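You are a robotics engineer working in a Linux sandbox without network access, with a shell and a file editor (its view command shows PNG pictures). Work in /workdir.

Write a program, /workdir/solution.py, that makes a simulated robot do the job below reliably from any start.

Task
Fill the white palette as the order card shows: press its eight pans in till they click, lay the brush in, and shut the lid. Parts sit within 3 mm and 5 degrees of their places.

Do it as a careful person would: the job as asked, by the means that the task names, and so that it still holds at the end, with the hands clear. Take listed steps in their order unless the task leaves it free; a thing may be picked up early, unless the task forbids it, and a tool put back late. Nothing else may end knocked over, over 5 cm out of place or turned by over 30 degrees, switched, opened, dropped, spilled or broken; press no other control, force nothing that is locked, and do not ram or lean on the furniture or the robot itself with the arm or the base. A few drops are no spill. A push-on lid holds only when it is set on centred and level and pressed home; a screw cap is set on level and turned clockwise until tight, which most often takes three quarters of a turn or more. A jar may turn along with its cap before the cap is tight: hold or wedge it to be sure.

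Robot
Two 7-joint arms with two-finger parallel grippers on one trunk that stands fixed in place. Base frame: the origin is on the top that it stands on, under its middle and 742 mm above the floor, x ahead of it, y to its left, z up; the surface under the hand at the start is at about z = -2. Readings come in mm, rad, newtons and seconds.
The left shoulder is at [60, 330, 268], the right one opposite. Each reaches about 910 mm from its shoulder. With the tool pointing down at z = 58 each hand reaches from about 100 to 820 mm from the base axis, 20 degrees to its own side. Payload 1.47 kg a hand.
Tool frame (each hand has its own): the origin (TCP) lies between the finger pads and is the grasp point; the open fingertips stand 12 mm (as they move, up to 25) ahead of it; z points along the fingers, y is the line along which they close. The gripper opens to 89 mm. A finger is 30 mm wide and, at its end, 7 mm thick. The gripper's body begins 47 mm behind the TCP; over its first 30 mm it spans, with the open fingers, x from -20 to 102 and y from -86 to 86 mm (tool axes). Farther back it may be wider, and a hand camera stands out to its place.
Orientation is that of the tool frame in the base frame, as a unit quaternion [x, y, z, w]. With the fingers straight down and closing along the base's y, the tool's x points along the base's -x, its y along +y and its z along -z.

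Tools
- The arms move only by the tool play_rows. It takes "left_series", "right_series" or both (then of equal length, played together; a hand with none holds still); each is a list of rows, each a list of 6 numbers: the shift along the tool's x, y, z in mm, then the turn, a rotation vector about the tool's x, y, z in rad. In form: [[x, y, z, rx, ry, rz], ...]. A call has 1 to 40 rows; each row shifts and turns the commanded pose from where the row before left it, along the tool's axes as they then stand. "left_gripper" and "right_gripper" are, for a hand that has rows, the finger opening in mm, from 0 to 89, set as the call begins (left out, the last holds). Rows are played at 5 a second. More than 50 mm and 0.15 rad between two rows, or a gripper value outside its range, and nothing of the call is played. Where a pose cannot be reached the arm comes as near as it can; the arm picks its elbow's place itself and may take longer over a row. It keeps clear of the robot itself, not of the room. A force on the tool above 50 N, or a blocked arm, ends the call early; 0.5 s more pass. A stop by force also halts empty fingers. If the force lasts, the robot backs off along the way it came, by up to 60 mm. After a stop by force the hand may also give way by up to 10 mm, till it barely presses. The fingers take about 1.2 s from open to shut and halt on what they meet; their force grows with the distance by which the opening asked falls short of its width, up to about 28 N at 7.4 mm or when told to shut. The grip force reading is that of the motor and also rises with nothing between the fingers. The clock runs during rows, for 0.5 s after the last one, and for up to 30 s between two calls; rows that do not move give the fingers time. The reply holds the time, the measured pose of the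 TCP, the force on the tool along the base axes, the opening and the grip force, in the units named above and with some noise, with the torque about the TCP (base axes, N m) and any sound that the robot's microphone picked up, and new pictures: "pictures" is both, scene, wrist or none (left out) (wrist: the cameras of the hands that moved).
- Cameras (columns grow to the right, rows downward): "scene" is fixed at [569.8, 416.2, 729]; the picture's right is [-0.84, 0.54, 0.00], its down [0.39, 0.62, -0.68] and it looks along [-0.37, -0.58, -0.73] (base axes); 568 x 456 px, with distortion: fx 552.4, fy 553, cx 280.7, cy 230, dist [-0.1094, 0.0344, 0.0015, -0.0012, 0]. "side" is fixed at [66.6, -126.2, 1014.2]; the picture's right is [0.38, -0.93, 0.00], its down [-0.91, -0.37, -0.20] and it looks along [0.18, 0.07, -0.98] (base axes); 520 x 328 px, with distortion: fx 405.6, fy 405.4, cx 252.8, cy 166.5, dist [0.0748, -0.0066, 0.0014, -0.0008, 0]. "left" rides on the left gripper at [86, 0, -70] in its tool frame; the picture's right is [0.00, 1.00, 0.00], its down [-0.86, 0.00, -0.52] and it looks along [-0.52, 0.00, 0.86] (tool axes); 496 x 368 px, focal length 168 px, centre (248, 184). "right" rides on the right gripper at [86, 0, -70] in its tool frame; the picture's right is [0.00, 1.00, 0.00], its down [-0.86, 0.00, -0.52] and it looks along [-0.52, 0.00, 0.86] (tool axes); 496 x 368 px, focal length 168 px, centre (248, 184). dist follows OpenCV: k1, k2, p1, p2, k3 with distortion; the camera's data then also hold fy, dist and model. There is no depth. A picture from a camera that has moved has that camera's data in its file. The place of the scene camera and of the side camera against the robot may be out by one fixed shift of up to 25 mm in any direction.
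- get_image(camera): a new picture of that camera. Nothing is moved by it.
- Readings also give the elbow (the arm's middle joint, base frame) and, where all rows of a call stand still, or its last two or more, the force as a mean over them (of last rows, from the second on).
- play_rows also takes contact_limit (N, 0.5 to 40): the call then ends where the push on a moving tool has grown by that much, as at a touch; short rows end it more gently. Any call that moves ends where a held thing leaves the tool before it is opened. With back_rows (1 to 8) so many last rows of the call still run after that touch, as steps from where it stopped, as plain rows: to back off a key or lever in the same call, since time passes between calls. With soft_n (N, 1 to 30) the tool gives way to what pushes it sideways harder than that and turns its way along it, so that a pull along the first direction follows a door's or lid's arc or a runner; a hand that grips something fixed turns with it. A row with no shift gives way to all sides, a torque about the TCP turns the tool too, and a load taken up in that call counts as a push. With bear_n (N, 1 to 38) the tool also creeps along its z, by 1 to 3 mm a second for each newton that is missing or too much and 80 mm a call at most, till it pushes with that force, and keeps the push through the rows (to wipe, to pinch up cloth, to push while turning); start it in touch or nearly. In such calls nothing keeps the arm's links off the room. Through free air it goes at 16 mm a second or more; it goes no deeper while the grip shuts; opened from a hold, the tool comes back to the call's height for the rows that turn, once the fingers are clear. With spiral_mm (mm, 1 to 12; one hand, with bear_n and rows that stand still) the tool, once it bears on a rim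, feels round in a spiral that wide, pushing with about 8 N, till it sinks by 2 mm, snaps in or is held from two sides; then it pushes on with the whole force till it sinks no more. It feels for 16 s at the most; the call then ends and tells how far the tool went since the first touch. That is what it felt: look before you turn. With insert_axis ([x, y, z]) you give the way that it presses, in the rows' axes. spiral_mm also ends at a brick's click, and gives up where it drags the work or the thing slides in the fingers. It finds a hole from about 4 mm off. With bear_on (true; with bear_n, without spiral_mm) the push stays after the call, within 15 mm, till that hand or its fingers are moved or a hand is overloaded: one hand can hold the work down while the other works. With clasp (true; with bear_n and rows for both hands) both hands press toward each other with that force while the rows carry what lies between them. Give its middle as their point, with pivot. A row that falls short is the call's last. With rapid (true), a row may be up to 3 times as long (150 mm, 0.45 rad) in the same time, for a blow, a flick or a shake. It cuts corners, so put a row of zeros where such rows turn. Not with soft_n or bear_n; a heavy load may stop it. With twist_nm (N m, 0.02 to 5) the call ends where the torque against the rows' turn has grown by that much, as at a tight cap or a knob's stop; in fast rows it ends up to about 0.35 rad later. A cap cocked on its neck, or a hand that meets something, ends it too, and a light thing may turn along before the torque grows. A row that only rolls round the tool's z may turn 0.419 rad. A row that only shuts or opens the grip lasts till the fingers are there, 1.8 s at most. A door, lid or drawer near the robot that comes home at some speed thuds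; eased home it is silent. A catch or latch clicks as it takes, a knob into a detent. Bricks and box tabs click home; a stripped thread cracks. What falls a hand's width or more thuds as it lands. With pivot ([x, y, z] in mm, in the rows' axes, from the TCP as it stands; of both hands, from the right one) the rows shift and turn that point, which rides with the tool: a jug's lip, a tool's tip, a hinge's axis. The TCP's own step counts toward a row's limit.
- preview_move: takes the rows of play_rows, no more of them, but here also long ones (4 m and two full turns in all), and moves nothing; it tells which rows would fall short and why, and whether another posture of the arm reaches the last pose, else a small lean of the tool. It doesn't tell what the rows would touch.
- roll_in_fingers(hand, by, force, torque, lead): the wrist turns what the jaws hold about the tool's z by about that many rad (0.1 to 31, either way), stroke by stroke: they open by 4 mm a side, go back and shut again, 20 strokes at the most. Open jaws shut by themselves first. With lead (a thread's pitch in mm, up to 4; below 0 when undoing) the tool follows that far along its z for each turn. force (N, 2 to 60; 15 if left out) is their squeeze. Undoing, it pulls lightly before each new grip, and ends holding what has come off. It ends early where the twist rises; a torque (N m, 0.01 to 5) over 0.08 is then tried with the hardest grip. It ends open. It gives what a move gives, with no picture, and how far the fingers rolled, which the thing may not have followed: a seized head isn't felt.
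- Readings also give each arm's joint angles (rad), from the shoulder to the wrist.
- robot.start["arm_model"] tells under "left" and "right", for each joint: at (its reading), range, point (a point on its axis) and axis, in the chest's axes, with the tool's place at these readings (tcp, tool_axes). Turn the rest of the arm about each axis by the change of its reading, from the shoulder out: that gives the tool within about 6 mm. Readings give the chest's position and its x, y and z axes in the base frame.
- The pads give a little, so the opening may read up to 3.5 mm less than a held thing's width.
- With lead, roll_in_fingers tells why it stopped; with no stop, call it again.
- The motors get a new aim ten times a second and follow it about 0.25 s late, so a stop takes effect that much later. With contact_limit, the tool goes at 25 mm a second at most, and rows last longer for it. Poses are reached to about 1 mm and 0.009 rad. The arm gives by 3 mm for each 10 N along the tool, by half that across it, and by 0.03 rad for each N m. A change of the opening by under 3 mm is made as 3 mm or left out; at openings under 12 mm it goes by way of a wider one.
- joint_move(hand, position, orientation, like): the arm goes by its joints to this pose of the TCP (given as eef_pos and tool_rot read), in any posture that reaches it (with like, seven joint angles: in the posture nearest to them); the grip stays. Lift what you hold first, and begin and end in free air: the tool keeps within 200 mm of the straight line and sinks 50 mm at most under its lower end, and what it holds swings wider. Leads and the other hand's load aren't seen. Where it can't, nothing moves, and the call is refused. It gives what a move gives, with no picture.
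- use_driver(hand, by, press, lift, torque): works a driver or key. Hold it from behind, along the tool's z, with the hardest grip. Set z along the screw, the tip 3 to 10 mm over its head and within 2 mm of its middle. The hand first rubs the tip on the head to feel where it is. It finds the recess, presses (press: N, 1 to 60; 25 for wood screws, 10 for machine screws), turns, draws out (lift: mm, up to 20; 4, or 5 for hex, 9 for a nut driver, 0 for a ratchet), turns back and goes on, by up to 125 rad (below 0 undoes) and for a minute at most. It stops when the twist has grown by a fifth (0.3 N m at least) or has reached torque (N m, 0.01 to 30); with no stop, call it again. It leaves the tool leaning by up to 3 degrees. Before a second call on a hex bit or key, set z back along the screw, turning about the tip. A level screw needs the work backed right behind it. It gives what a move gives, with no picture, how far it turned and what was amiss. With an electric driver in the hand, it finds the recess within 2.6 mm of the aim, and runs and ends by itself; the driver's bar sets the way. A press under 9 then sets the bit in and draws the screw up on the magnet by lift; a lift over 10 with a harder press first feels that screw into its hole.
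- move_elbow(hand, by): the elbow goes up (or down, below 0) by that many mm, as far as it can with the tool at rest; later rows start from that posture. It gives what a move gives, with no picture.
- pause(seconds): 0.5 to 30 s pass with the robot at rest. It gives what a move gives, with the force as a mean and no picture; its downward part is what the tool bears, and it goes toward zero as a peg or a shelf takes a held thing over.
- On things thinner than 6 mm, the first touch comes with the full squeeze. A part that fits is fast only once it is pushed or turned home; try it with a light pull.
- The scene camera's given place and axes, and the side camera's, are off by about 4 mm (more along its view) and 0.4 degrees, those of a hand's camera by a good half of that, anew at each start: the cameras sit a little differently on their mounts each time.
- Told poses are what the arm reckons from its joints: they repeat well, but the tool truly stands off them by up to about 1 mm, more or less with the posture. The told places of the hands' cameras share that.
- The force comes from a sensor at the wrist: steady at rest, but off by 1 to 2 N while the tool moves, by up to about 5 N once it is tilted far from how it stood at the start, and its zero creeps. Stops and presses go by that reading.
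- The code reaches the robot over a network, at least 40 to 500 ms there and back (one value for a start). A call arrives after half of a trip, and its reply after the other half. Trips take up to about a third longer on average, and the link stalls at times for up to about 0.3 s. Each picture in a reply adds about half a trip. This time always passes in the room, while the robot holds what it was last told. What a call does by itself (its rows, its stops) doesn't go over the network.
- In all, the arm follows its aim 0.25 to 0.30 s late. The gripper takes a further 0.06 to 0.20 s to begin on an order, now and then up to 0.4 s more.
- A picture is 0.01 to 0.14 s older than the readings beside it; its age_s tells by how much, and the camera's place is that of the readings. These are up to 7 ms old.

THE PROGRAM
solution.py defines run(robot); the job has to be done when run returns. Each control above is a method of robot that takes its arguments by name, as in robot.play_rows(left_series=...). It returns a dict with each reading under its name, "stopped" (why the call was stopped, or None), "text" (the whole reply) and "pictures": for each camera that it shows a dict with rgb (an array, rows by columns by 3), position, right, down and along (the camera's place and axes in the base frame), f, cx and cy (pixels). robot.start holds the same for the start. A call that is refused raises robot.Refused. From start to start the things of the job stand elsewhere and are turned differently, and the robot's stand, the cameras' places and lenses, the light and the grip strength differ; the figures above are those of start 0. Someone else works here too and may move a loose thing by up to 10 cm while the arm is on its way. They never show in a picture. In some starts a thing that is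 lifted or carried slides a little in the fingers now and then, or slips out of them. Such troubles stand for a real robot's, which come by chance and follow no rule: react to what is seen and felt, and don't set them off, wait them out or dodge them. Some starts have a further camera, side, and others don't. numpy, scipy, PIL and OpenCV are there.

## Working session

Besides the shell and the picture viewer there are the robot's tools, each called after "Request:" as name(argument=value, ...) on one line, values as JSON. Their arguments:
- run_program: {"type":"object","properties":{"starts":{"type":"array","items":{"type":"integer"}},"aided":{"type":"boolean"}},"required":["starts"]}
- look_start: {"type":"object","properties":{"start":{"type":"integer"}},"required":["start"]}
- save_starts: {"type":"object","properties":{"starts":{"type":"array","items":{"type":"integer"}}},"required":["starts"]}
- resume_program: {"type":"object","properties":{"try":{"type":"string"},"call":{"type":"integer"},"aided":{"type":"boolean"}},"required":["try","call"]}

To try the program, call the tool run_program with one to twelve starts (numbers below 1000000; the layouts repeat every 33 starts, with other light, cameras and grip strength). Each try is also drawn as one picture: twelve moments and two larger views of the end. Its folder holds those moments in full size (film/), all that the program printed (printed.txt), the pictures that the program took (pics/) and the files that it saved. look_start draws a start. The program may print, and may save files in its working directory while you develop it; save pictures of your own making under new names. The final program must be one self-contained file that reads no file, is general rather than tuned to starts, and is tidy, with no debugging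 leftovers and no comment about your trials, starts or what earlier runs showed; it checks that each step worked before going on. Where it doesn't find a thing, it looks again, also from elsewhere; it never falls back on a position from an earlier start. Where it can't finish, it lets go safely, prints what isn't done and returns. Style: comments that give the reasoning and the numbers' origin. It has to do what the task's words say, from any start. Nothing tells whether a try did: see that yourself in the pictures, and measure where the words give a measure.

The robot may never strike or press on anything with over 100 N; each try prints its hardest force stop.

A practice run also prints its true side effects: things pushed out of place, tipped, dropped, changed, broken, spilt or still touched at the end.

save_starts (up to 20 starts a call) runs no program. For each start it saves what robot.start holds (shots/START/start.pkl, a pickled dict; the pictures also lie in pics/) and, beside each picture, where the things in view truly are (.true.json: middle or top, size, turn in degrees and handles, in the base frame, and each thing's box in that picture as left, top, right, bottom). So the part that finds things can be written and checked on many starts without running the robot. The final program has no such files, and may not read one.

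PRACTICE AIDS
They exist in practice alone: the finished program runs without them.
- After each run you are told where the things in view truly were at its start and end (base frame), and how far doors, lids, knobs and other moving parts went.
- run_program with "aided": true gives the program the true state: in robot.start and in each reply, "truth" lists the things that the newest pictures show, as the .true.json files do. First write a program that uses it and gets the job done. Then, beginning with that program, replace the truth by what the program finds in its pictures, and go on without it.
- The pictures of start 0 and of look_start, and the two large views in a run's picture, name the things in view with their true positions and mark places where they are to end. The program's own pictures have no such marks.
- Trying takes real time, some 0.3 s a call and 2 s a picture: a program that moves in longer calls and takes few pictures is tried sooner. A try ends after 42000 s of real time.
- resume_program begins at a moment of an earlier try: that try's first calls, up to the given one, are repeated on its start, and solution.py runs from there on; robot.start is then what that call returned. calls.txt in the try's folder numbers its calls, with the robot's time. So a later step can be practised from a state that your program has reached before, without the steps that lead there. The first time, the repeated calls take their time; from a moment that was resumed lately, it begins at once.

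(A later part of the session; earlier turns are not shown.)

```bash
cd /workdir && cat src/s3_arms.py src/s4_view.py
```

```text
# =============================================================================================
# Moving the arms
# =============================================================================================
def rows_through(start, poses):
    """The rows of play_rows that lead from one pose through the others."""
    rows = []
    for (p0, R0), (p1, R1) in zip([start] + poses, poses):
        rows.append(np.r_[(p1 - p0) @ R0, Rotation.from_matrix(R0.T @ R1).as_rotvec()].tolist())
    return rows


class Arms:
    """The robot's controls in terms of poses in the base frame."""

    def __init__(self, robot, room):
        self.robot, self.room = robot, room
        self.heard = ''
        self.note(robot.start)
        # Rows count from the commanded pose, which differs from the measured one under load.
        self.aim = {hand: self.pose(hand) for hand in HANDS}

    def note(self, reply):
        self.reading = reply
        self.heard += ' '.join(line for line in reply.get('text', '').splitlines() if line.startswith('heard'))
        self.room.posture = {hand: np.array(reply[f'{hand}_joint angles']) for hand in HANDS}
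        return reply

    def pose(self, hand):
        return (np.array(self.reading[f'{hand}_eef_pos']),
                Rotation.from_quat(self.reading[f'{hand}_tool_rot']).as_matrix())

    def opening(self, hand):
        return self.reading[f'{hand}_gripper_width']

    def force(self, hand):
        return np.array(self.reading[f'{hand}_ft_force'])

    def play(self, hand, poses, opening=None, **options):
        """One row to each pose. A stop that wasn't asked for is a setback."""
        if opening is not None:
            options[f'{hand}_gripper'] = float(opening)
        for first in range(0, len(poses), 40):
            part = poses[first:first + 40]
            rows = rows_through(self.aim[hand], part)
            reply = self.note(self.robot.play_rows(**{f'{hand}_series': rows}, **options))
            if 'out of reach' in reply['text']:
                self.aim[hand] = self.pose(hand)
                if reply['stopped'] or np.linalg.norm(self.aim[hand][0] - part[-1][0]) > 2:
                    raise Setback(f'the {hand} arm falls short')
            elif not reply['stopped']:
                self.aim[hand] = part[-1]
            elif 'as much as was asked' in reply['stopped']:
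                start, (end, R) = self.aim[hand][0], part[-1]
                way = (end - start) / np.linalg.norm(end - start)
                self.aim[hand] = start + way * ((self.pose(hand)[0] - start) @ way), R
                break
            else:
                self.aim[hand] = self.pose(hand)
                raise Setback(reply['stopped'])
        return reply

    def move(self, hand, p, R=None, step=25., rest=0, **options):
        """Straight to a pose, then some rows at rest."""
        p0, R0 = self.aim[hand]
        spin = np.zeros(3) if R is None else Rotation.from_matrix(R0.T @ R).as_rotvec()
        count = int(max(np.linalg.norm(p - p0) / step, np.linalg.norm(spin) / .13)) + 1
        shares = np.r_[np.arange(1, count + 1) / count, np.ones(rest)]
        poses = [(p0 + (p - p0) * s, R0 @ Rotation.from_rotvec(spin * s).as_matrix()) for s in shares]
        return self.play(hand, poses, **options)

    def shift(self, hand, by, **options):
        return self.move(hand, self.aim[hand][0] + by, **options)

    def touch(self, hand, by, limit=3., step=1.5):
        """Feel along a line; True at a touch. The limit lies above the 2 N that motion alone reads."""
        return bool(self.shift(hand, by, step=step, contact_limit=limit)['stopped'])

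    def press(self, hand, sound):
        """From a touch, push down harder step by step till the sound is heard, and let go.

        Returns how low the TCP came.
        """
        start, idle, lowest = self.aim[hand][0], self.force(hand) * [1, 1, 0], self.pose(hand)[0][2]
        with contextlib.suppress(Setback):  # the jolt as a catch gives way may stop the call
            for _ in range(20):
                force = self.force(hand) - idle
                if sound in self.heard or force[2] > 42:  # catches take about 35 N at most, and calls stop at 50 N
                    break
                # A millimetre adds 3.3 N at most. Under load the tool also strays sideways and would
                # drag the palette, so it gives way to that force.
                self.shift(hand, np.r_[.15 * force[:2], -min(3.5, (47 - force[2]) / 3.3)], rest=2)
                lowest = min(lowest, self.pose(hand)[0][2])
        self.move(hand, start + 2 * UP, step=6)
        return lowest

    def set_opening(self, hand, opening):
        self.play(hand, [self.aim[hand]], opening)
        return self.opening(hand)

    def swing(self, hand, q, halvings=3):
        """To a posture by the joints; False if the robot refuses even in short legs."""
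        p, R = link_frames(hand, q)[-1]
        try:
            reply = self.note(self.robot.joint_move(hand=hand, position=p.tolist(), like=q.tolist(),
                                                    orientation=Rotation.from_matrix(R).as_quat().tolist()))
        except self.robot.Refused:
            stops = (self.room.posture[hand] + q) / 2, q
            return halvings > 0 and all(self.swing(hand, stop, halvings - 1) for stop in stops)
        self.aim[hand] = self.pose(hand) if reply['stopped'] else (p, R)
        if reply['stopped']:
            raise Setback(reply['stopped'])
        return True

    def travel(self, hand, goal, load=None):
        """Round the obstacles to a posture; load is the Box that the hand holds, in its frame."""
        room, tool, refused = self.room, hand_spheres(self.opening(hand)), np.zeros((0, 7))
        if load is not None:
            spheres = load.spheres()
            tool = np.r_[tool, np.c_[placed(spheres, load.p, load.R), spheres[:, 3]]]
        while len(refused) < 4:
            way = find_way(room, hand, goal, tool, 18, refused) or find_way(room, hand, goal, tool, 5, refused)
            if way is None:
                break
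            stuck = next((q for q in way if not self.swing(hand, q)), None)
            if stuck is None:
                return
            refused = np.r_[refused, [(room.posture[hand] + stuck) / 2]]
        raise Setback(f'the {hand} arm finds no free way')

    def park(self, hand, q=None):
        q = parks(self.room, hand)[0] if q is None else q
        if abs(self.room.posture[hand] - q).max() > .3:
            self.travel(hand, q)

    def approach(self, reach, load=None):
        """To the point above a pose. Empty fingers travel at the narrower of their two openings."""
        hand = reach.hand
        self.park(OTHER[hand], reach.other)
        change = 0 if load is not None else reach.opening - self.opening(hand)
        if change < -1.5:
            self.set_opening(hand, reach.opening)
        self.travel(hand, reach.posture, load)
        if change > 1.5:
            self.set_opening(hand, reach.opening)

    def back_off(self, hand):
        """Out from among the things after a setback: back along the fingers or straight up."""
        p, R = self.aim[hand] = self.pose(hand)
        tool = hand_spheres(self.opening(hand))

        def space(by):
            centres = placed(tool, p + by, R)
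            gaps = np.minimum(box_distance(centres, self.room.obstacles()), centres[:, 2] - self.room.table)
            return (gaps - tool[:, 3]).min()

        if space(0) < 20:
            self.shift(hand, max((-40 * R[:, 2], 40 * UP, 0 * UP), key=lambda by: space(by) + space(by / 2)), step=12)


# =============================================================================================
# Vision: pictures, and outlines fitted to them
# =============================================================================================
CORNERS = np.array(list(itertools.product((-.5, .5), repeat=3)))
RING = turn(2, np.linspace(0, 2 * np.pi, 16, endpoint=False))[:, :, 0]
BALL = np.concatenate([np.roll(RING, k, axis=1) for k in range(3)])


def hull_points(box):
    if not box.rounding:
        return box.p + (CORNERS * box.size) @ box.R.T
    core = CORNERS * (box.size - [2 * box.rounding, 2 * box.rounding, 0])
    return box.p + (core[:, None] + RING * box.rounding).reshape(-1, 3) @ box.R.T


def grid(origin, first, second, first_ticks, second_ticks):
    """Points of a plane; rows run along the second axis, columns along the first."""
    return origin + first_ticks[None, :, None] * first + second_ticks[:, None, None] * second


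class View:
    """A hand camera's picture, with the pixels marked in which the robot itself is seen."""

    def __init__(self, picture, tool_pose, opening, posture, offset):
        self.rgb = picture['rgb'].astype(np.float32)
        self.p, self.R = tool_pose
        self.opening = opening
        self.tones = self.labels = None
        self.origin = np.array(picture['position']) + self.R @ offset
        self.axes = np.array([picture['right'], picture['down'], picture['along']]).T
        self.f, self.centre = picture['f'], np.array([picture['cx'], picture['cy']]) - .5
        self.free = np.ones(self.rgb.shape[:2], np.float32)
        y, z = opening / 2, finger_reach(opening)
        for side in (1, -1):
            tip, finger, knuckle, body = [self.p + (CORNERS * size + middle) * [1, side, 1] @ self.R.T for middle, size in (
                ((0, y + 3, z - 7), (32, 9, 16)), ((0, y + 5, z - 28), (33, 14, 28)),
                ((0, y + 17, z - 56), (26, 36, 28)), ((0, 45, -59), (46, 90, 26)))]
            for part in (tip, finger, knuckle, body):
                self.cover(self.free, part)
        for hand in HANDS:
            centres, radii = arm_spheres(hand, posture[hand], np.zeros((0, 4)))
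            for centre, radius in zip(centres[0], radii):
                if (centre - self.origin) @ self.axes[:, 2] > radius / 2:
                    self.cover(self.free, centre + BALL * (radius + 3))
        for box in STAND:
            self.cover(self.free, hull_points(box))

    def project(self, points):
        local = (points - self.origin) @ self.axes
        return self.centre + self.f * local[..., :2] / local[..., 2:].clip(2)

    def cover(self, mask, points):
        cv2.fillConvexPoly(mask, cv2.convexHull(self.project(points).round().astype(np.int32)), 0)

    def without(self, boxes):
        """The free pixels, less those that the boxes hide."""
        mask = self.free.copy()
        for box in boxes:
            self.cover(mask, hull_points(box))
        return mask

    def sample(self, image, points):
        return lookup(image, self.project(points))


def lookup(image, pixels):
    """The image's values at pixel positions of any shape; zero outside."""
    flat = pixels.astype(np.float32).reshape(-1, pixels.shape[-2], 2)
    parts = [cv2.remap(image, flat[i:i + 30000], None, cv2.INTER_LINEAR) for i in range(0, len(flat), 30000)]
    return np.concatenate(parts).reshape(pixels.shape[:-1] + image.shape[2:])


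def edge(a, b, bright, spacing=2.):
    """Points along an edge, short of its corners, as (point, direction, direction to the bright side)."""
    a, b = np.array(a, float), np.array(b, float)
    length = np.linalg.norm(b - a)
    along = (b - a) / length
    points = np.linspace(a + 2 * along, b - 2 * along, max(int(length / spacing), 2))
    return np.stack(np.broadcast_arrays(points, along, np.array(bright, float)), 1)


def find_edges(view, grey, mask, edges, reach):
    """For each edge point the steepest rise across it within reach pixels: (pixel, normal, trust)."""
    at = view.project(edges[:, 0])
    normal = (view.project(edges[:, 0] + edges[:, 1]) - at)[:, ::-1] * [1, -1]
    normal /= np.linalg.norm(normal, axis=1, keepdims=True) + 1e-9
    normal *= np.sign(((view.project(edges[:, 0] + edges[:, 2]) - at) * normal).sum(1, keepdims=True))
    steps = np.arange(-reach - 1, reach + 1.1, .25)
    line = at[:, None] + steps[:, None] * normal[:, None]
    profile = lookup(grey, line)
    rise = profile[:, 6:] - profile[:, :-6]
    rows, peak = np.arange(len(at)), rise[:, 1:-1].argmax(1) + 1
    before, top, after = (rise[rows, peak + k] for k in (-1, 0, 1))
    fraction = ((before - after) / (2 * (before - 2 * top + after) - 1e-6)).clip(-1, 1)
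    found = at + (steps[peak + 3] + .25 * fraction)[:, None] * normal
    contrast = top / (profile[rows, peak + 3] + 10)
    seen = lookup(mask, np.stack([at, found - 1.5 * normal, found + 1.5 * normal])).min(0) > .99
    return found, normal, np.where(seen, ((contrast - .03) / .15).clip(0, 1) * (top >= np.maximum(before, after)), np.nan)


def fit_outline(sights, outline, start, leeway, reaches):
    """Parameters that lay outline(parameters, view) on the edges of the (view, grey, mask) sights.

    leeway says how far each may be expected to lie from its start. Also returns how many of the
    outline's points lie on an edge, and how many are in view.
    """
    # One more unknown: by how many pixels glare makes the bright side look larger.
    start, leeway = np.r_[start, 0], np.r_[leeway * np.ones(len(start)), .5]
    x = start
    for reach in reaches:
        found = [find_edges(view, grey, mask, outline(x[:-1], view), reach) for view, grey, mask in sights]
        trust = np.concatenate([edges[2] for edges in found])

        def misses(x):
            return np.concatenate([((view.project(outline(x[:-1], view)[:, 0]) - pixel) * normal).sum(1)
                                   for (view, _, _), (pixel, normal, _) in zip(sights, found)]) - x[-1]

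        for scale in (reach, reach / 3, reach / 4):
            weight = np.sqrt(np.nan_to_num(trust) / (1 + (misses(x) / scale) ** 2))
            x = least_squares(lambda x: np.r_[weight * misses(x), (x - start) / leeway], x, method='lm').x
    return x[:-1], ((abs(misses(x)) < .6) & (trust > .2)).sum(), np.isfinite(trust).sum()


def camera_error(view):
    """How far the camera sits off its told place (tool axes), from the dark fingers' outline.

    Also returns the share of that outline that was found.
    """
    y, z = view.opening / 2, finger_reach(view.opening)
    finger = np.concatenate([edge((-14, y + .2, z - 1.4), (12, y + .2, z - 1.4), (0, 0, 1)),
                             edge((-14.1, y + .2, z - 26), (-14.1, y + .2, z - 2), (-1, 0, 0)),
                             edge((16.2, y + .5, z - 2.5), (16.2, y + 7.5, z - 2.5), (0, 0, 1), .8),
                             edge((16.2, y + 7, z - 17), (16.2, y + 7, z - 2), (0, 1, 0)),
                             edge((12, y + 11.1, z - 33), (12, y + 11.1, z - 19), (0, 1, 0))])
    edges = np.concatenate([finger, finger * [1, -1, 1]]) @ view.R.T
    edges[:, 0] += view.p
    grey = view.rgb.mean(2)
    everywhere = np.ones_like(grey)
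    normal = find_edges(view, grey, everywhere, edges, 1)[1]
    trials = np.array(list(itertools.product(np.arange(-9, 9.1, 1.5), repeat=3)))
    pixels = view.project(edges[:, 0] - (trials @ view.R.T)[:, None])
    shade = np.log(grey + 20)
    contrast = (lookup(shade, pixels + 2 * normal) - lookup(shade, pixels - 2 * normal)).mean(1)
    error, found, count = fit_outline([(view, grey, everywhere)], lambda x, _: edges - np.outer([1, 0, 0], view.R @ x),
                                      trials[contrast.argmax()], 30, (3, 1.5))
    return error, found / count
```

```bash
cd /workdir && cat src/s5_scene.py
```

```text
# =============================================================================================
# Vision: finding the things
# =============================================================================================
# Colours as multiples of the table's red, green and blue in the same picture, which cancels a
# camera's cast and exposure, each with the least and most that shade and light scale it by.
PAN_COLOURS = {'white': (1.36, 1.51, 1.75, .5, 1.4), 'pink': (1.38, .92, 1.32, .5, 1.4),
               'gold': (1.22, 1.08, .52, .5, 1.4), 'orange': (1.31, .73, .41, .5, 1.4),
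               'teal': (.29, .91, 1.03, .5, 1.4), 'brown': (.63, .46, .41, .5, 1.4),
               'purple': (.72, .43, 1.17, .5, 1.4), 'black': (.32, .34, .42, .3, 1.5),
               'blue': (.35, .53, 1.47, .5, 1.4), 'green': (.85, 1.22, .43, .5, 1.4)}
COLOURS = {**PAN_COLOURS, 'handle': (1.24, 1.07, 1.27, .5, 1.25), 'table': (1., 1., 1., .35, 1.6)}
WHITE = np.array(COLOURS['white'][:3])
GAMMA = 2.2
# The arms stand on thin grey plates, which are in nobody's way but have the colour of black powder.
PLATES = [Box((50, 330 * side, 0), np.eye(3), (186, 136, 60)) for side in (1, -1)]


def tone(colour):
    """Two measures of hue, and brightness, which counts less since shadows change it."""
    r, g, b = np.moveaxis(np.log(colour + .1), -1, 0)
    return np.stack([r - g, b - g, (r + g + b) / 9], -1)


def table_colour(view, room, known=None):
    """The bare table's colour in a view: midway between the arms, or once that is known, near the hand."""
    middle, half = ((250, 0), 150) if known is None else (view.p[:2], 1.1 * view.origin[2])
    ticks = np.linspace(-half, half, 70)
    points = grid(np.r_[middle, room.table], *np.eye(3)[:2], ticks, ticks)
    colours = view.sample(cv2.blur(view.rgb, (3, 3)), points)[view.sample(view.free, points) > .99]
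    if known is not None:
        colours = colours[np.linalg.norm(tone(colours / known)[:, :2], axis=1) < .1]
    return np.median(colours, 0) if len(colours) > 100 or known is None else known


def label(view, table):
    """Give each pixel the nearest of the named colours; table is the table's colour in this view."""
    shades = np.concatenate([np.outer(np.geomspace(*colour[3:], 8), colour[:3]) for colour in COLOURS.values()])
    # Sheen adds a little white light to a colour, and the camera clips what is brighter than 255.
    light = shades ** GAMMA
    shades = np.stack([shades, (light + .05 * light.mean(1, keepdims=True) * WHITE ** GAMMA) ** (1 / GAMMA)], 1)
    samples = tone(np.minimum(shades.reshape(-1, 3), 255 / table)).astype(np.float32)
    view.tones = tone(cv2.GaussianBlur(view.rgb, (0, 0), .6) / table).astype(np.float32)
    view.labels = (view.tones @ samples.T - (samples ** 2).sum(1) / 2).argmax(-1) // 16


def label_values(**parts):
    return np.array([parts.get(name, 0) for name in COLOURS], np.float32)


def powder_labels(name):
    """How much each label counts for a pan. Pale pink and warm white come close to the handle's colour."""
    return {name: 1, 'handle': .5 * (name in ('pink', 'white'))}


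def lid_frame(room):
    """The black bars and the tab of the lid, whose glass hides nothing."""
    lid = room.lid()
    bars = [((side * 100, 3, 0), (12, 97, 15)) for side in (1, -1)]
    bars += [((0, 3 + side * 43, 0), (210, 12, 15)) for side in (1, -1)] + [((0, -47, 0), (36, 12, 15))]
    return [Box(lid.at(*middle), lid.R, size) for middle, size in bars]


class TopView:
    """Labelled views laid on a level plane, each counting by how sharply it sees a cell."""

    def __init__(self, views, z, low, high, step, hidden=()):
        self.views, self.z, self.low, self.step = views, z, np.array(low, float), step
        self.points = grid(z * UP, *np.eye(3)[:2], np.arange(low[0], high[0], step), np.arange(low[1], high[1], step))
        self.pixels, self.weights = [], []
        for view in views:
            depth = ((self.points - view.origin) @ view.axes[:, 2]).clip(30)
            pixels_per_mm2 = (view.f ** 2 * (view.origin[2] - z) / depth ** 3).astype(np.float32)
            self.pixels.append(view.project(self.points).astype(np.float32))
            # Under 0.04 pixels per square mm a pan's colour is lost in the blur.
            free = lookup(view.without(hidden), self.pixels[-1]) > .99
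            self.weights.append(free * (pixels_per_mm2 - .04).clip(0))
        self.seen = (sum(self.weights) > .005).astype(np.float32)

    def mean(self, images):
        total = sum(weight * lookup(image, pixels) for image, pixels, weight in zip(images, self.pixels, self.weights))
        return self.seen * total / (sum(self.weights) + 1e-9)

    def share(self, **parts):
        """How much each cell shows of the named colours, each with the given weight."""
        return self.mean([label_values(**parts)[view.labels] for view in self.views])

    def sees(self, box):
        """The share of a thing's place that is in view."""
        points = box.p[:2] + patch(box.size) @ box.R[:2, :2].T
        return lookup(self.seen, (points - self.low) / self.step).mean()

    def hide(self, box, margin=2.):
        self.seen[(abs(box.local(self.points))[..., :2] < box.size[:2] / 2 + margin).all(2)] = 0

    def blurred(self, share, size):
        return cv2.blur(share, (int(size / self.step) | 1,) * 2)

    def gather(self, image, points, trials):
        """The means of an image's channels over the points, set at each trial's (x, y, yaw)."""
        R = turn(2, trials[:, 2])[:, :2, :2].astype(np.float32)
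        return lookup(image, (trials[:, None, :2] - self.low + points @ R.transpose(0, 2, 1)) / self.step).mean(1).T

    def match(self, pattern, where, spacing, angles):
        """Where a pattern, a list of (image, points), gathers the highest values: (score, x, y, yaw)."""
        pattern = [(np.dstack([image, self.seen]), points) for image, points in pattern]

        def score(trials):
            # What is partly hidden earns less, but what speaks against it counts nearly in full.
            return sum(np.minimum(2 * value / (seen + 1), 1.25 * value / (seen + .25))
                       for value, seen in (self.gather(image, points, trials) for image, points in pattern))

        return self.search(score, where, spacing, angles)

    def search(self, score, where, spacing, angles):
        """The best (score, x, y, yaw): first on a grid of that spacing, then ever more finely."""
        skip = max(int(spacing / self.step), 1)
        seeds = self.points[::skip, ::skip, :2][where[::skip, ::skip]]
        if not len(seeds):
            return 0., 0., 0., 0.
        trials = np.concatenate([np.c_[seeds, np.full(len(seeds), angle)] for angle in angles])
        best = trials[np.concatenate([score(part) for part in np.split(trials, len(angles))]).argmax()]
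        around = np.array(list(itertools.product(np.linspace(-1, 1, 7), repeat=3)))
        for scale in (1, .5, .25, .25):
            trials = best + around * scale * [spacing, spacing, angles[1] - angles[0]]
            scores = score(trials)
            best = trials[scores > scores.max() - .005].mean(0)
        return scores.max(), *best


def patch(size, middle=(0, 0), spacing=3.):
    """Points that fill a rectangle."""
    ticks = [np.linspace(-side / 2, side / 2, int(side / spacing) + 1 + (side > 0)) for side in size[:2]]
    return np.array(list(itertools.product(*ticks))) + middle


def border(size, spacing=3.):
    points = patch(size, spacing=spacing)
    return points[(abs(points) > np.array(size[:2]) / 2 - .01).any(1)]


def find_thing(top, name, near=None, on_table=True):
    """A pan, the brush or its stand as (score, Box); the top view's plane is where its colour lies."""
    if name == 'brush':
        share, face, size, sink = top.share(handle=1, pink=.8), HANDLE - [0, 1], BRUSH, 3
    elif name == 'stand':
        share, face, size, sink = top.share(black=1), BRUSH_STAND[:2], BRUSH_STAND, 2
    else:
        share, face, size, sink = top.share(**powder_labels(name)), PAN[:2] - 2, PAN, 4  # the rim is 1 mm wide
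    if name == 'white':  # sheen makes the table look as grey, but the powder is brighter than what is round it
        bright = top.mean([3 * view.tones[..., 2] for view in top.views])
        share *= ((bright - top.blurred(bright, 80) / (top.blurred(top.seen, 80) + 1e-3)) / .2).clip(0, 1)
    # On a plate of its own colour, only its rim sets a thing off.
    plate = np.float32(box_distance(top.points, PLATES * (name in ('black', 'stand'))) < 0)
    where = (top.blurred(share, face.min()) > .3) & (top.blurred(share * (1 - plate), 2 * face.max()) < .6)
    if near is not None:
        where &= np.linalg.norm(top.points[..., :2] - near.p[:2], axis=2) < 25
    pattern = [(share, patch(face - 2)), (-share * (.5 + 1.5 * plate), border(face + 3)),
               (-.5 * share * (1 - plate), border(face + 7)),
               (.5 * on_table * (top.share(table=1) - top.seen) * (1 - plate), border(face + 24, 6))]
    score, x, y, yaw = top.match(pattern, where, 4, np.radians(np.arange(0, 180, 12)))
    if near is not None:
        yaw = near.yaw + wrap(yaw - near.yaw, np.pi)
    return score, Box((x, y, top.z - sink), turn(2, yaw), size)


def find_face(top, size, where, favour, square, square_yaw):
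    """A plain rectangle whose four edges lie in the same place in all views, as (score, x, y, yaw).

    favour tells what to add for each cell, and square what to take off if it lies square to that yaw.
    """
    field = count = 0
    for view, pixels, weight in zip(top.views, top.pixels, top.weights):
        image = cv2.GaussianBlur(lookup(view.tones, pixels), (0, 0), .7) * np.float32([1, 1, 3])
        dy, dx = np.gradient(image, axis=(0, 1))
        slope, seen = np.sqrt((dx * dx + dy * dy).sum(2)) + 1e-6, np.float32(weight > .05)
        # An edge's direction goes by the doubled angle, so it doesn't matter which side is brighter.
        # Its strength levels off above 3 % a mm, so a faint edge counts nearly as much as a stark one.
        edges = np.dstack([(dx * dx - dy * dy).sum(2), (2 * dx * dy).sum(2), slope ** 2])
        field, count = field + edges * (seen / slope / (slope + .03))[..., None], count + seen
    field = np.dstack([field / count.clip(2)[..., None], favour, square]).astype(np.float32)
    sides = [(sense, patch(size[:2] * along, side * size[:2] * along[::-1] / 2, 2))
             for sense, along in ((1, (0, 1)), (-1, (1, 0))) for side in (1, -1)]

    def score(trials):
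        doubled = np.stack([np.cos(2 * trials[:, 2]), np.sin(2 * trials[:, 2])])
        fits = np.array([sense * (top.gather(field, points, trials)[:2] * doubled).sum(0) for sense, points in sides])
        busy, bonus, malus = top.gather(field, patch(size - 9), trials)[2:]
        askew = abs(wrap(trials[:, 2] - square_yaw, np.pi / 2))
        return (fits.mean(0) + fits.min(0) - busy) / 2 + bonus - malus * (2 - 4 * askew).clip(0, 1)

    return top.search(score, where & (top.blurred(field[..., 2], 30) > .2), 2, np.radians(np.arange(0, 180, 10)))


def find_dropped_pan(views, room, name, low, high, hidden):
    """A pan with any face up as (score, Box); the size tells how it lies.

    Its bare metal mirrors the room and has no colour of its own, so it is found by its outline.
    It may lie on the table or, on the palette, in a hollow, on the deck or on other pans.
    """
    score, pan = find_thing(TopView(views, room.table + 9, low, high, 1.2, [*hidden, room.deck(12), *lid_frame(room)]), name)
    found = [(.45 * score, pan)]  # colour alone has the last word only where no outline is clear
    for order, ground in itertools.product(([0, 1, 2], [2, 1, 0], [2, 0, 1]), (0, 4, 9, 14)):
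        size = PAN[order]
        top = TopView(views, room.table + ground + size[2], low, high, 1., hidden)
        below = top.points * [1, 1, 0] + (room.table + 9) * UP
        beside = box_distance(below, [room.deck()])
        seated = box_distance(below, map(room.seat, room.filled)) < 2
        # Powder speaks for or against it. The metal and the palette share white and black with powders,
        # though, and the palette's lines make rectangles of their own, above all the wells.
        foreign = top.share(**{colour: 1 for colour in PAN_COLOURS if colour not in (name, 'white')})
        own = top.share(**{name: name not in ('white', 'black')})
        favour = .25 * own - (foreign - .5).clip(0) - seated * (ground < 9)
        square = .15 * (beside < 30) + .4 * np.maximum(top.share(black=1) * (beside < 0), seated)
        score, x, y, yaw = find_face(top, size, beside < 15 if ground else beside > 3, favour, square * (1 - own),
                                     room.palette.yaw)
        ground = max(ground, DECK[2]) * room.over_deck(np.array([x, y, 0]))
        found.append((score, Box((x, y, room.table + ground + size[2] / 2), turn(2, yaw), size)))
    return max(found, key=lambda pair: pair[0])


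def faces_forward(views, pan, name):
    """Whether the powder is on the face to which the pan's thinnest axis points."""
    thin, evidence = pan.size.argmin(), 0
    face = np.insert(patch(np.delete(pan.size, thin) - 11), thin, PAN[2] / 2, axis=1) @ pan.R.T
    for view in views:
        facing = pan.local(view.origin)[thin] / np.linalg.norm(view.origin - pan.p)
        points = pan.p + np.sign(facing) * face
        share = view.sample(label_values(**powder_labels(name))[view.labels], points).mean()
        if name == 'white' and thin == 2:  # metal that mirrors the ceiling is white too, but less evenly so
            share *= view.sample(view.tones, points)[:, 2].std() < .01
        evidence += facing * view.sample(view.free, points).min() * (share - .35)
    return evidence >= 0


def find_held_pan(view, pan):
    """A pan between the fingers, set right along the pads by the edges of its powder, 18 mm apart."""
    ticks = np.arange(-20, 20, .1)
    points = grid(pan.at(0, 0, PAN[2] / 2), pan.R[:, 0], pan.R[:, 1], ticks, np.arange(-10., 10.5))
    profile = view.sample(view.rgb, points).mean(0)
    slope = np.linalg.norm(ndimage.gaussian_filter1d(profile, 3, axis=0, order=1), axis=1)
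    # White powder has faint edges, so the calm between them counts as much as their strength.
    strength = np.log(slope / (profile.mean(1) + 10) + .003)
    score = np.roll(strength, 90) + np.roll(strength, -90) - 2 * ndimage.maximum_filter1d(strength, 125)
    middle = np.where(abs(ticks) < 8, score, -np.inf).argmax()
    ends = [ticks[end - 10 + slope[end - 10:end + 11].argmax()] for end in (middle - 90, middle + 90)]
    return Box(pan.at(np.mean(ends), 0, 0), pan.R, PAN)


def find_held_brush(view, brush):
    """The brush between the fingers, set right lengthwise by the two ends of its pink handle."""
    ticks = np.arange(-70, 70, .25)
    points = grid(brush.at(0, 0, 5), brush.R[:, 0], brush.R[:, 1], ticks, np.arange(-2., 2.5))
    rise = ndimage.gaussian_filter1d(view.sample(view.tones, points)[..., 0].mean(0), 5, order=1)
    length = int(HANDLE[0] / .25)
    return Box(brush.at(ticks[(rise[:-length] - rise[length:]).argmax()] + HANDLE[0] / 2, 0, 0), brush.R, BRUSH)


def find_palette(top, filled):
    """The palette's rough place from its white deck with the black hollows, as (score, Box)."""
    # In blue the deck is 1.75 times as bright as the table, and the hollows are darker still.
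    shade = top.mean([(view.tones @ np.float32([-1 / 3, 2 / 3, 3]) * 2 - .2).clip(-1, 1) for view in top.views])
    light = [patch((24, 30), (side * 84, TROUGH_V), 8) for side in (1, -1)]
    light += [patch((196, 0), (0, v), 8) for v in (-43, -1.5)] + [patch((0, 30), (u, WELL_V), 8) for u in (-99, 99)]
    dark = [patch(WELL - 8, (u, WELL_V), 10) for well, u in enumerate(WELL_U) if well not in filled]
    dark += [patch(TROUGH - 8, (0, TROUGH_V), 10)]
    where = np.minimum(top.blurred(np.float32(shade > .4), 100), top.blurred(np.float32(shade < -.4), 100)) > .03
    score, x, y, yaw = top.match([(shade, np.concatenate(light)), (-shade, np.concatenate(dark))], where, 6,
                                 np.radians(np.arange(0, 360, 5)))
    return score / 2, Box((x, y, top.z - DECK[2]), turn(2, yaw), DECK)


def rectangle(middle, size, bright):
    """The four edges of a rectangle on the deck, bright outside (1) or inside (-1)."""
    corner = [np.r_[middle + size * [a, b] / 2, DECK[2]] for a, b in ((-1, -1), (1, -1), (1, 1), (-1, 1))]
    outward = [(0, -1, 0), (1, 0, 0), (0, 1, 0), (-1, 0, 0)]
    return [edge(corner[i], corner[(i + 1) % 4], bright * np.array(outward[i]), 2 if i % 2 else 3) for i in range(4)]


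def fit_palette(views, room, palette, hidden=()):
    """The palette's exact pose from the edges of its deck, or None if they aren't there."""
    # The hinge blurs the edges at the back, and the pans hide those of their wells.
    sides = [side for outline in (rectangle((0, TROUGH_V), TROUGH, 1), rectangle((0, 0), DECK[:2], -1))
             for side in outline[:2] + outline[3:]]
    for well, u in enumerate(WELL_U):
        sides += rectangle((u, WELL_V), WELL, 1) * (well not in room.filled)
    sides, hidden = np.concatenate(sides), [*hidden] + [room.seat(well, 5) for well in room.filled]
    edges, sights = {}, []
    for view in views:
        # Where the camera sees much of the white wall under an edge, it seems shifted: leave it out.
        ray = palette.local(view.origin) - sides[:, 0]
        edges[view] = sides[(ray * sides[:, 2]).sum(1) > -.25 * ray[:, 2]]
        # White differs most from the table in blue; blur leaves edges in place only in linear light.
        sights.append((view, 255 * (view.rgb[..., 2] / 255) ** GAMMA, view.without(hidden)))

    def pose(x):
        return palette.p + x[:3], palette.R @ turn(2, x[3] / 100)

    def outline(x, view):
        p, R = pose(x)
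        return edges[view] @ R.T + np.outer([1, 0, 0], p)

    x, found, count = fit_outline(sights, outline, np.zeros(4), 30, (4, 2, 1.5))
    return Box(*pose(x), DECK) if found > count / 2 + 10 else None


def find_lid_angle(views, room):
    """The angle at which the lid's black frame lies on dark lines in the views."""
    bars = [edge((side * 100, -42, 0), (side * 100, 20, 0), (1, 0, 0)) for side in (1, -1)]
    bars = np.concatenate(bars + [edge((-100, -40, 0), (100, -40, 0), (0, 1, 0), 4)])
    angles = np.radians(np.arange(0, 137, 1.))
    lids = [room.lid(angle) for angle in angles]
    points = np.array([lid.p + bars[:, 0] @ lid.R.T for lid in lids])
    ahead = points + np.array([bars[:, 1] @ lid.R.T for lid in lids])
    score = count = 0
    for view in views:
        at = view.project(points)
        across = (view.project(ahead) - at)[..., ::-1] * [1, -1]
        depth = ((points - view.origin) @ view.axes[:, 2:]).clip(30)
        across *= (10 * view.f / depth + 1) / (np.linalg.norm(across, axis=2, keepdims=True) + 1e-9)
        lines = np.stack([at - across, at, at + across])
        left, middle, right = lookup(np.log(view.rgb.mean(2) + 20), lines)
        seen = lookup(view.free, lines).min(0) > .99
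        score, count = score + (seen * (np.minimum(left, right) - middle).clip(0, .7)).sum(1), count + seen.sum(1)
    return angles[ndimage.gaussian_filter1d(score / (count + 40), 1.5).argmax()]


def card_at(distance, yaw, along=0.):
    """The card's face as a Box whose origin is the middle of its foot, with v up the slope."""
    R = turn(2, yaw - np.pi / 2)
    return Box(R @ [along, distance, 0], R @ turn(0, CARD_SLOPE), (CARD_WIDTH, CARD_LENGTH, 0))


def find_card(views, table):
    """The order card, which leans across the table, from its row of swatches: (score, face)."""
    inked = np.concatenate([patch(SWATCH - 12, (u, SWATCH_V), 24) for u in SWATCH_U]
                           + [patch((230, 0), (0, v), 30) for v in (186, 222)])  # the brush's dark ground
    blank = np.concatenate([patch((0, 50), (u, SWATCH_V), 17) for u in np.r_[SWATCH_U - 22.2, 180]]
                           + [patch((330, 0), (0, v), 30) for v in (95, 171)]
                           + [patch((30, 30), (u, 204), 15) for u in (-150, 150)])
    pattern = np.c_[np.r_[inked, blank], np.zeros(len(inked) + len(blank))]
    images = [np.dstack([np.log(view.rgb.min(2) + 30) * view.free, view.free]) for view in views]

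    def best_of(trials):
        R = turn(2, trials[:, 1] - np.pi / 2)
        local = pattern @ turn(0, CARD_SLOPE).T + np.c_[trials[:, [2, 0]], np.full(len(R), table)][:, None]
        points, scores = local @ R.transpose(0, 2, 1), 0
        for view, image in zip(views, images):
            values = view.sample(image, points)
            (ink, ink_seen), (paper, paper_seen) = values[:, :len(inked)].mean(1).T, values[:, len(inked):].mean(1).T
            # Paper is evenly bright, unlike a mix of table, wall and things.
            mean = paper / (paper_seen + 1e-6)
            uneven = abs(values[:, len(inked):, 0] - mean[:, None] * values[:, len(inked):, 1]).mean(1)
            scores = scores + ((mean - ink / (ink_seen + 1e-6)) * ink_seen * paper_seen - 1.5 * uneven).clip(0)
        return scores.max(), *trials[scores.argmax()]

    places = np.array(list(itertools.product(np.arange(380., 640, 8), [0], np.arange(-500., 500, 7))))
    best = max(best_of(places + [0, yaw, 0]) for yaw in np.radians(np.arange(-27, 28, 3)))
    around = np.array(list(itertools.product(np.linspace(-1, 1, 9), repeat=3)))
    for scale in (1, 1, .4):
        best = best_of(best[1:] + around * scale * [10, .03, 16])
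    face = card_at(*best[1:])
    face.p[2] = table
    return best[0], face


def read_card(views, face):
    """The colours of the swatches from left to right, or None if one is hidden in all views."""
    colours = []
    for u in SWATCH_U:
        swatch, paper = [face.p + np.c_[points, 0 * points[:, 0]] @ face.R.T for points in
                         (patch(SWATCH - 18, (u, SWATCH_V)), patch((80, 110), (u, SWATCH_V - 15)))]
        seen, view = max(((view.sample(view.free, swatch).mean() / np.linalg.norm(view.origin - swatch[0]), view)
                          for view in views), key=lambda pair: pair[0])
        if not seen:
            return None
        # The face is lit otherwise than the table; its paper, as white as the white powder, tells how.
        white = np.percentile(view.sample(view.rgb, paper), 88, axis=0) / WHITE
        colours.append(np.median(view.sample(view.rgb, swatch)[view.sample(view.free, swatch) > 0], 0) / white)
    known = tone(np.array([colour[:3] for colour in PAN_COLOURS.values()]))
    chosen = linear_sum_assignment(((tone(np.array(colours))[:, None] - known) ** 2).sum(2))[1]
    return [list(PAN_COLOURS)[i] for i in chosen]


def find_cartons(views, table, low, high):
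    """Boxes round whatever looks like cardboard both at its foot and 85 mm higher."""
    tops = [TopView(views, table + height, low, high, 5.) for height in (0, 85)]
    brown = [(view.tones @ [1, -1, 0] > .2).astype(np.float32) for view in views]  # cardboard has 0.45, the table 0
    foot, top = [top.mean(brown) > .5 for top in tops]
    # Closing bridges the white labels, and opening removes the pans of like colour.
    solid = ndimage.binary_closing(foot, iterations=7) & ndimage.binary_closing(top | (tops[1].seen == 0), iterations=7)
    blobs, count = ndimage.label(ndimage.binary_opening(solid, iterations=4))
    cells, sharpness, cartons = tops[0].points, sum(tops[0].weights), []
    for blob in range(1, count + 1):
        boxes = []
        for R in turn(2, np.radians(np.arange(0, 90, 3))):
            local = cells[blobs == blob] @ R
            boxes.append(Box(R @ (local.min(0) + local.max(0)) / 2 + 55 * UP, R, np.ptp(local, axis=0) + [20, 20, 116]))
        # A blob's far side is vague, so the best box is the one that takes in least of what is seen sharply.
        cartons.append(min(boxes, key=lambda box: sharpness[box_distance(cells, [box]) < 0].sum()))
    return cartons
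```

```bash
cd /workdir && cat src/s6_eyes.py
```

```text
# =============================================================================================
# Looking round
# =============================================================================================
CAMERA = np.array([86., 0., -70.])  # in the tool frame
AREA = (-70, -800), (560, 720)  # all of the table that the hands can reach
# The left hand's first round as (x, y, z, yaw, tilt): the card, then the table from its middle outward.
TOUR = [(330, 110, 230, -2.95, -.7), (250, 120, 250, -np.pi / 2, 0), (310, 340, 250, -np.pi / 2, 0),
        (200, 520, 250, np.pi / 2, 0)]
MISSING, GLIMPSED, SEEN = range(3)
LEAST_SCORE = .35  # things in plain view score 0.5 to 0.85, and the bare table nothing


def card_block(face, width=CARD_WIDTH):
    return Box(face.at(0, CARD_LENGTH / 2, -75), face.R, (width, CARD_LENGTH, 150))


class Eyes:
    """Takes pictures with the hand cameras and keeps the room up to date with what they show."""

    def __init__(self, robot, arms, room):
        self.robot, self.arms, self.room = robot, arms, room
        self.offset, self.table_colour = {}, {}
        # The loose things, look-alikes first: the brush has the colour of one pan, its stand of another.
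        self.trust = dict.fromkeys(['brush', 'stand', *PAN_COLOURS], MISSING)
        self.taken = set()  # those in a hand or in their place
        self.dropped = set()  # the pans that may lie any way up
        self.misses, self.mirages = [], []
        self.palette_lost = False
        self.rng = np.random.default_rng(0)

    def shoot(self, hand):
        picture = self.robot.get_image(camera=hand)['pictures'][hand]
        return picture, self.arms.pose(hand), self.arms.opening(hand), self.room.posture

    def view(self, hand, shot=None):
        view = View(*(shot or self.shoot(hand)), self.offset[hand])
        label(view, table_colour(view, self.room, self.table_colour[hand]))
        return view

    def tour(self, hand, shift):
        """One hand's round of views, which also tell how its camera sits and sees the table."""
        shots, side = [], SIDE[hand]
        self.arms.park(OTHER[hand])
        for *p, yaw, tilt in TOUR:
            pose = (p + shift) * [1, side, 1], pointing_down(yaw * side, tilt)
            found = best_posture(self.room, hand, *pose, hand_spheres(89))
            if found is not None:
                self.arms.travel(hand, found[0])
                shots.append(self.shoot(hand))
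        if not shots:
            raise Setback(f'the {hand} hand gets no view of the table')
        views = [View(*shot, np.zeros(3)) for shot in shots]
        errors, shares = map(np.array, zip(*map(camera_error, views)))
        self.offset[hand] = np.median(errors[shares >= .8 * shares.max()], 0)
        self.table_colour[hand] = table_colour(min(views, key=lambda view: np.hypot(*view.p[:2])), self.room)
        return [self.view(hand, shot) for shot in shots]

    def survey(self, shift):
        """Find everything; returns the colours that the card asks for."""
        room, arms = self.room, self.arms
        for hand in HANDS:
            if arms.pose(hand)[0][2] < 315:  # the card, the tallest thing, ends at 265
                arms.move(hand, np.r_[arms.aim[hand][0][:2], 320], step=45)
        # Till they are found, the card may lean anywhere ahead, and cartons or the lid stand anywhere.
        room.fixed = [card_block(card_at(400, 0), 900), Box((300, 0, 50), np.eye(3), (900, 1800, 130))]
        inner_first = sorted(HANDS, key=lambda hand: SIDE[hand] * arms.pose(hand)[0][1])
        views = [view for hand in inner_first for view in self.tour(hand, shift)]
        if not self.refind_palette(views, *AREA):
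            raise Setback("the palette isn't in sight")
        room.lid_angle = find_lid_angle(views, room)
        score, face = find_card([view for view in views if view.R[0, 2] > .3], room.table)
        order = read_card(views, face) if score > .4 else None  # the card scores 1 or more
        if order is None:
            raise Setback("the order card isn't in sight")
        room.fixed = [card_block(face)] + find_cartons(views, room.table, (250, -900), (720, 900))
        self.notice(views, *AREA, 1.5)
        return order

    def refind_palette(self, views, low, high, hidden=()):
        score, rough = find_palette(TopView(views, self.room.table + DECK[2], low, high, 3., hidden), self.room.filled)
        return score > .35 and self.refit_palette(views, rough, hidden)

    def refit_palette(self, views, rough, hidden):
        palette = fit_palette(views, self.room, rough, hidden)
        if palette is not None:
            self.room.palette, self.room.table = palette, palette.p[2]
        return palette is not None

    def check_palette(self, view, hidden=()):
        """Measure the palette anew; False if it isn't where it was, so that plans have to change."""
        old = self.room.palette
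        if not (self.refit_palette([view], old, [*hidden, *lid_frame(self.room)])
                or self.refind_palette([view], old.p[:2] - 240, old.p[:2] + 240, hidden)):
            self.palette_lost = True
            raise Setback("the palette isn't where it was")
        new = self.room.palette
        return np.linalg.norm(new.p - old.p) + 100 * abs(wrap(new.yaw - old.yaw)) < 12

    def check_lid(self, hand):
        """Measure the lid from right above its edge, and the palette if the hand leaves enough of it in view."""
        room, view = self.room, self.view(hand)
        self.refit_palette([view], room.palette, lid_frame(room))
        angle = find_lid_angle([view], room)
        self.palette_lost = abs(angle - room.lid_angle) > .22  # it may have sagged by 0.16
        if self.palette_lost:
            raise Setback("the lid isn't where it should be")
        room.lid_angle = angle

    def seek_palette(self):
        """Find the palette and its lid anew, from two sides at least."""
        room, views = self.room, []
        for _ in range(6):
            views += self.look_at(room.palette.at(*self.rng.uniform(-40, 40, 2) + [0, 40], 40), (220, 290))
            if len(views) > 1 and (self.refit_palette(views, room.palette, lid_frame(room))
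                                   or self.refind_palette(views, *AREA)):
                room.lid_angle, self.palette_lost = find_lid_angle(views, room), False
                return
        raise Setback("the palette isn't in sight")

    def notice(self, views, low, high, step):
        """Bring the loose things up to date. One that is missing stays an obstacle where it was."""
        room = self.room
        top = TopView(views, room.table + 9, low, high, step, [room.deck(12), *lid_frame(room), *room.fixed])
        for mirage in self.mirages:
            top.hide(mirage)
        for name in [name for name in self.trust if name not in self.taken | self.dropped]:
            old, score = room.things.get(name), 0
            if old is not None and top.sees(old) > .5:
                score, thing = find_thing(top, name, old)
                if score < LEAST_SCORE * top.sees(old) ** 3:
                    self.trust[name] = MISSING
            # What only one view shows at a new place may be a reflection.
            confirmed = score >= LEAST_SCORE or len(views) > 1
            if score < LEAST_SCORE and self.trust[name] != SEEN:
                (score, thing), old = find_thing(top, name), None
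            if score >= LEAST_SCORE:
                trust = SEEN if confirmed and score > .45 and top.sees(thing) > .95 else GLIMPSED
                # A glimpse is no reason to doubt a good look, unless it shows that the thing has shifted.
                shifted = old is not None and np.linalg.norm(thing.p - old.p) > 12
                if trust >= self.trust[name] + (old is None) or shifted:
                    room.things[name], self.trust[name] = thing, trust
            if name not in PAN_COLOURS and self.trust[name]:
                top.hide(room.things[name])

    def take(self, name):
        del self.room.things[name]
        self.taken.add(name)

    def put(self, name, thing, trust):
        if trust == MISSING and name in PAN_COLOURS:
            self.dropped.add(name)
        self.room.things[name], self.trust[name] = thing, MISSING if name in self.dropped else trust
        self.taken.discard(name)

    def missed(self, name):
        """A thing couldn't be had where it seemed to lie; the third time, that was something else."""
        thing, self.trust[name] = self.room.things[name], MISSING
        self.misses.append(thing)
        if sum(np.linalg.norm(thing.p - miss.p) < 15 for miss in self.misses) > 2:
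            self.mirages.append(thing)

    def glance(self, view):
        middle = (view.p + view.origin)[:2] / 2
        self.notice([view], middle - 190, middle + 190, 1.2)

    def brush_on_deck(self, view):
        """The brush if it lies on the palette, else None."""
        room = self.room
        hidden = [room.seat(well) for well in room.filled] + lid_frame(room)
        top = TopView([view], room.table + 13, room.palette.p[:2] - 150, room.palette.p[:2] + 150, 1., hidden)
        score, brush = find_thing(top, 'brush', on_table=False)
        return brush if score > LEAST_SCORE and room.over_deck(brush.p) else None

    def look_at(self, point, heights=(170, 250), side=(0, 0, 0)):
        """A list with a new view of a point, from that side if possible; empty if no hand can get one."""
        room, rng = self.room, self.rng
        blinds = STAND + room.fixed + lid_frame(room)
        blinds += [Box(SHOULDER[hand] * [1, 1, .6], np.eye(3), (100, 100, 320), 50) for hand in HANDS]
        options = []
        for _ in range(150):
            R = pointing_down(rng.uniform(-np.pi, np.pi))
            # These directions lie in the sharp part of the picture, ahead of the fingers.
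            camera = point + rng.uniform(*heights) * R @ [rng.uniform(.1, .55), rng.uniform(-.7, .7), -1]
            hidden = (box_distance(np.linspace(point + 22 * RING[::2], camera, 35), blinds) < 1).any(0).mean()
            distance = np.linalg.norm(camera - point)
            options.append((hidden + distance / 600 - (camera - point) @ side / distance / 2, camera - R @ CAMERA, R))
        for _, p, R in sorted(options, key=lambda option: option[0]):
            for hand in sorted(HANDS, key=lambda hand: np.linalg.norm(self.arms.pose(hand)[0] - p)):
                reach = plan_reach(room, hand, p + R[:, 2], R, self.arms.opening(hand), back=1.)
                # Folded as far as it goes, an arm is often refused for being too near itself.
                if reach is not None and reach.cost < .7 and reach.posture[3] < 3.1:
                    self.arms.approach(reach)
                    return [self.view(hand)]
        return []

    def examine(self, name, place):
        """Look for a dropped pan round a place from three sides, then closely for how it lies."""
        room, pan = self.room, Box(place, np.eye(3), PAN)
        for half, heights in ((170, (170, 220)), (45, (110, 170))):
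            views = [view for side in (pan.R[:, 0], pan.R[:, 1], -pan.R[:, 0]) for view in self.look_at(pan.p, heights, side)]
            if not views:
                return
            area = pan.p[:2] - half, pan.p[:2] + half
            self.notice(views, pan.p[:2] - 200, pan.p[:2] + 200, 1.2)
            others = [Box(box.p, box.R, box.size + 2) for other, box in room.things.items() if self.trust[other]]
            score, pan = find_dropped_pan(views, room, name, *area, others + self.mirages + room.fixed)
            if score < .2:  # pans score 0.3 to 0.55, and the palette's lines 0.15 at most
                return
            room.things[name] = pan
        forward, flat = faces_forward(views, pan, name), pan.size[2] == PAN[2]
        pan.R = pan.R @ turn(2, np.pi * (not forward))
        room.rolls[name], self.trust[name] = 2 * (not forward) if flat else 1, SEEN
        if not room.rolls[name] and not room.over_deck(pan.p):
            self.dropped.remove(name)

    def seek(self, name):
        """Make sure of where a thing is: look where it was, where things hide, then everywhere."""
        room = self.room
        nooks = [room.palette.at(u, 95, 0)[:2] for u in (-70, 70)]
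        nooks += [(x, y * side) for side in (1, -1) for x, y in ((-10, 420), (10, 170))]
        rest = [(x, y * side) for side in (1, -1) for x, y in ((180, 90), (370, 90), (370, 300), (180, 300),
                                                               (130, 500), (330, 500), (230, 670))]
        places = [np.r_[xy, room.table + 9] for xy in nooks + rest]
        if name in room.things:
            last = room.things[name].p
            places = [last, last] + sorted(places, key=lambda place: np.linalg.norm(place - last))
        glimpses = 0
        while self.trust[name] != SEEN and not (self.trust[name] and glimpses >= 2):
            if not places:
                # The next search takes nothing for granted and, for a pan, goes by the other sign.
                self.misses, self.mirages = [], []
                self.dropped ^= {name} & set(PAN_COLOURS)
                room.rolls[name] = 0
                raise Setback(f"the {name} one isn't to be found")
            if name in self.dropped:
                self.examine(name, places.pop(0))
                continue
            glimpses += self.trust[name]
            for view in self.look_at(room.things[name].p if self.trust[name] else places.pop(0)):
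                self.glance(view)
                brush = self.brush_on_deck(view) if name == 'brush' and not self.trust[name] else None
                if brush is not None:
                    self.put(name, brush, SEEN)
        self.trust[name] = SEEN
```

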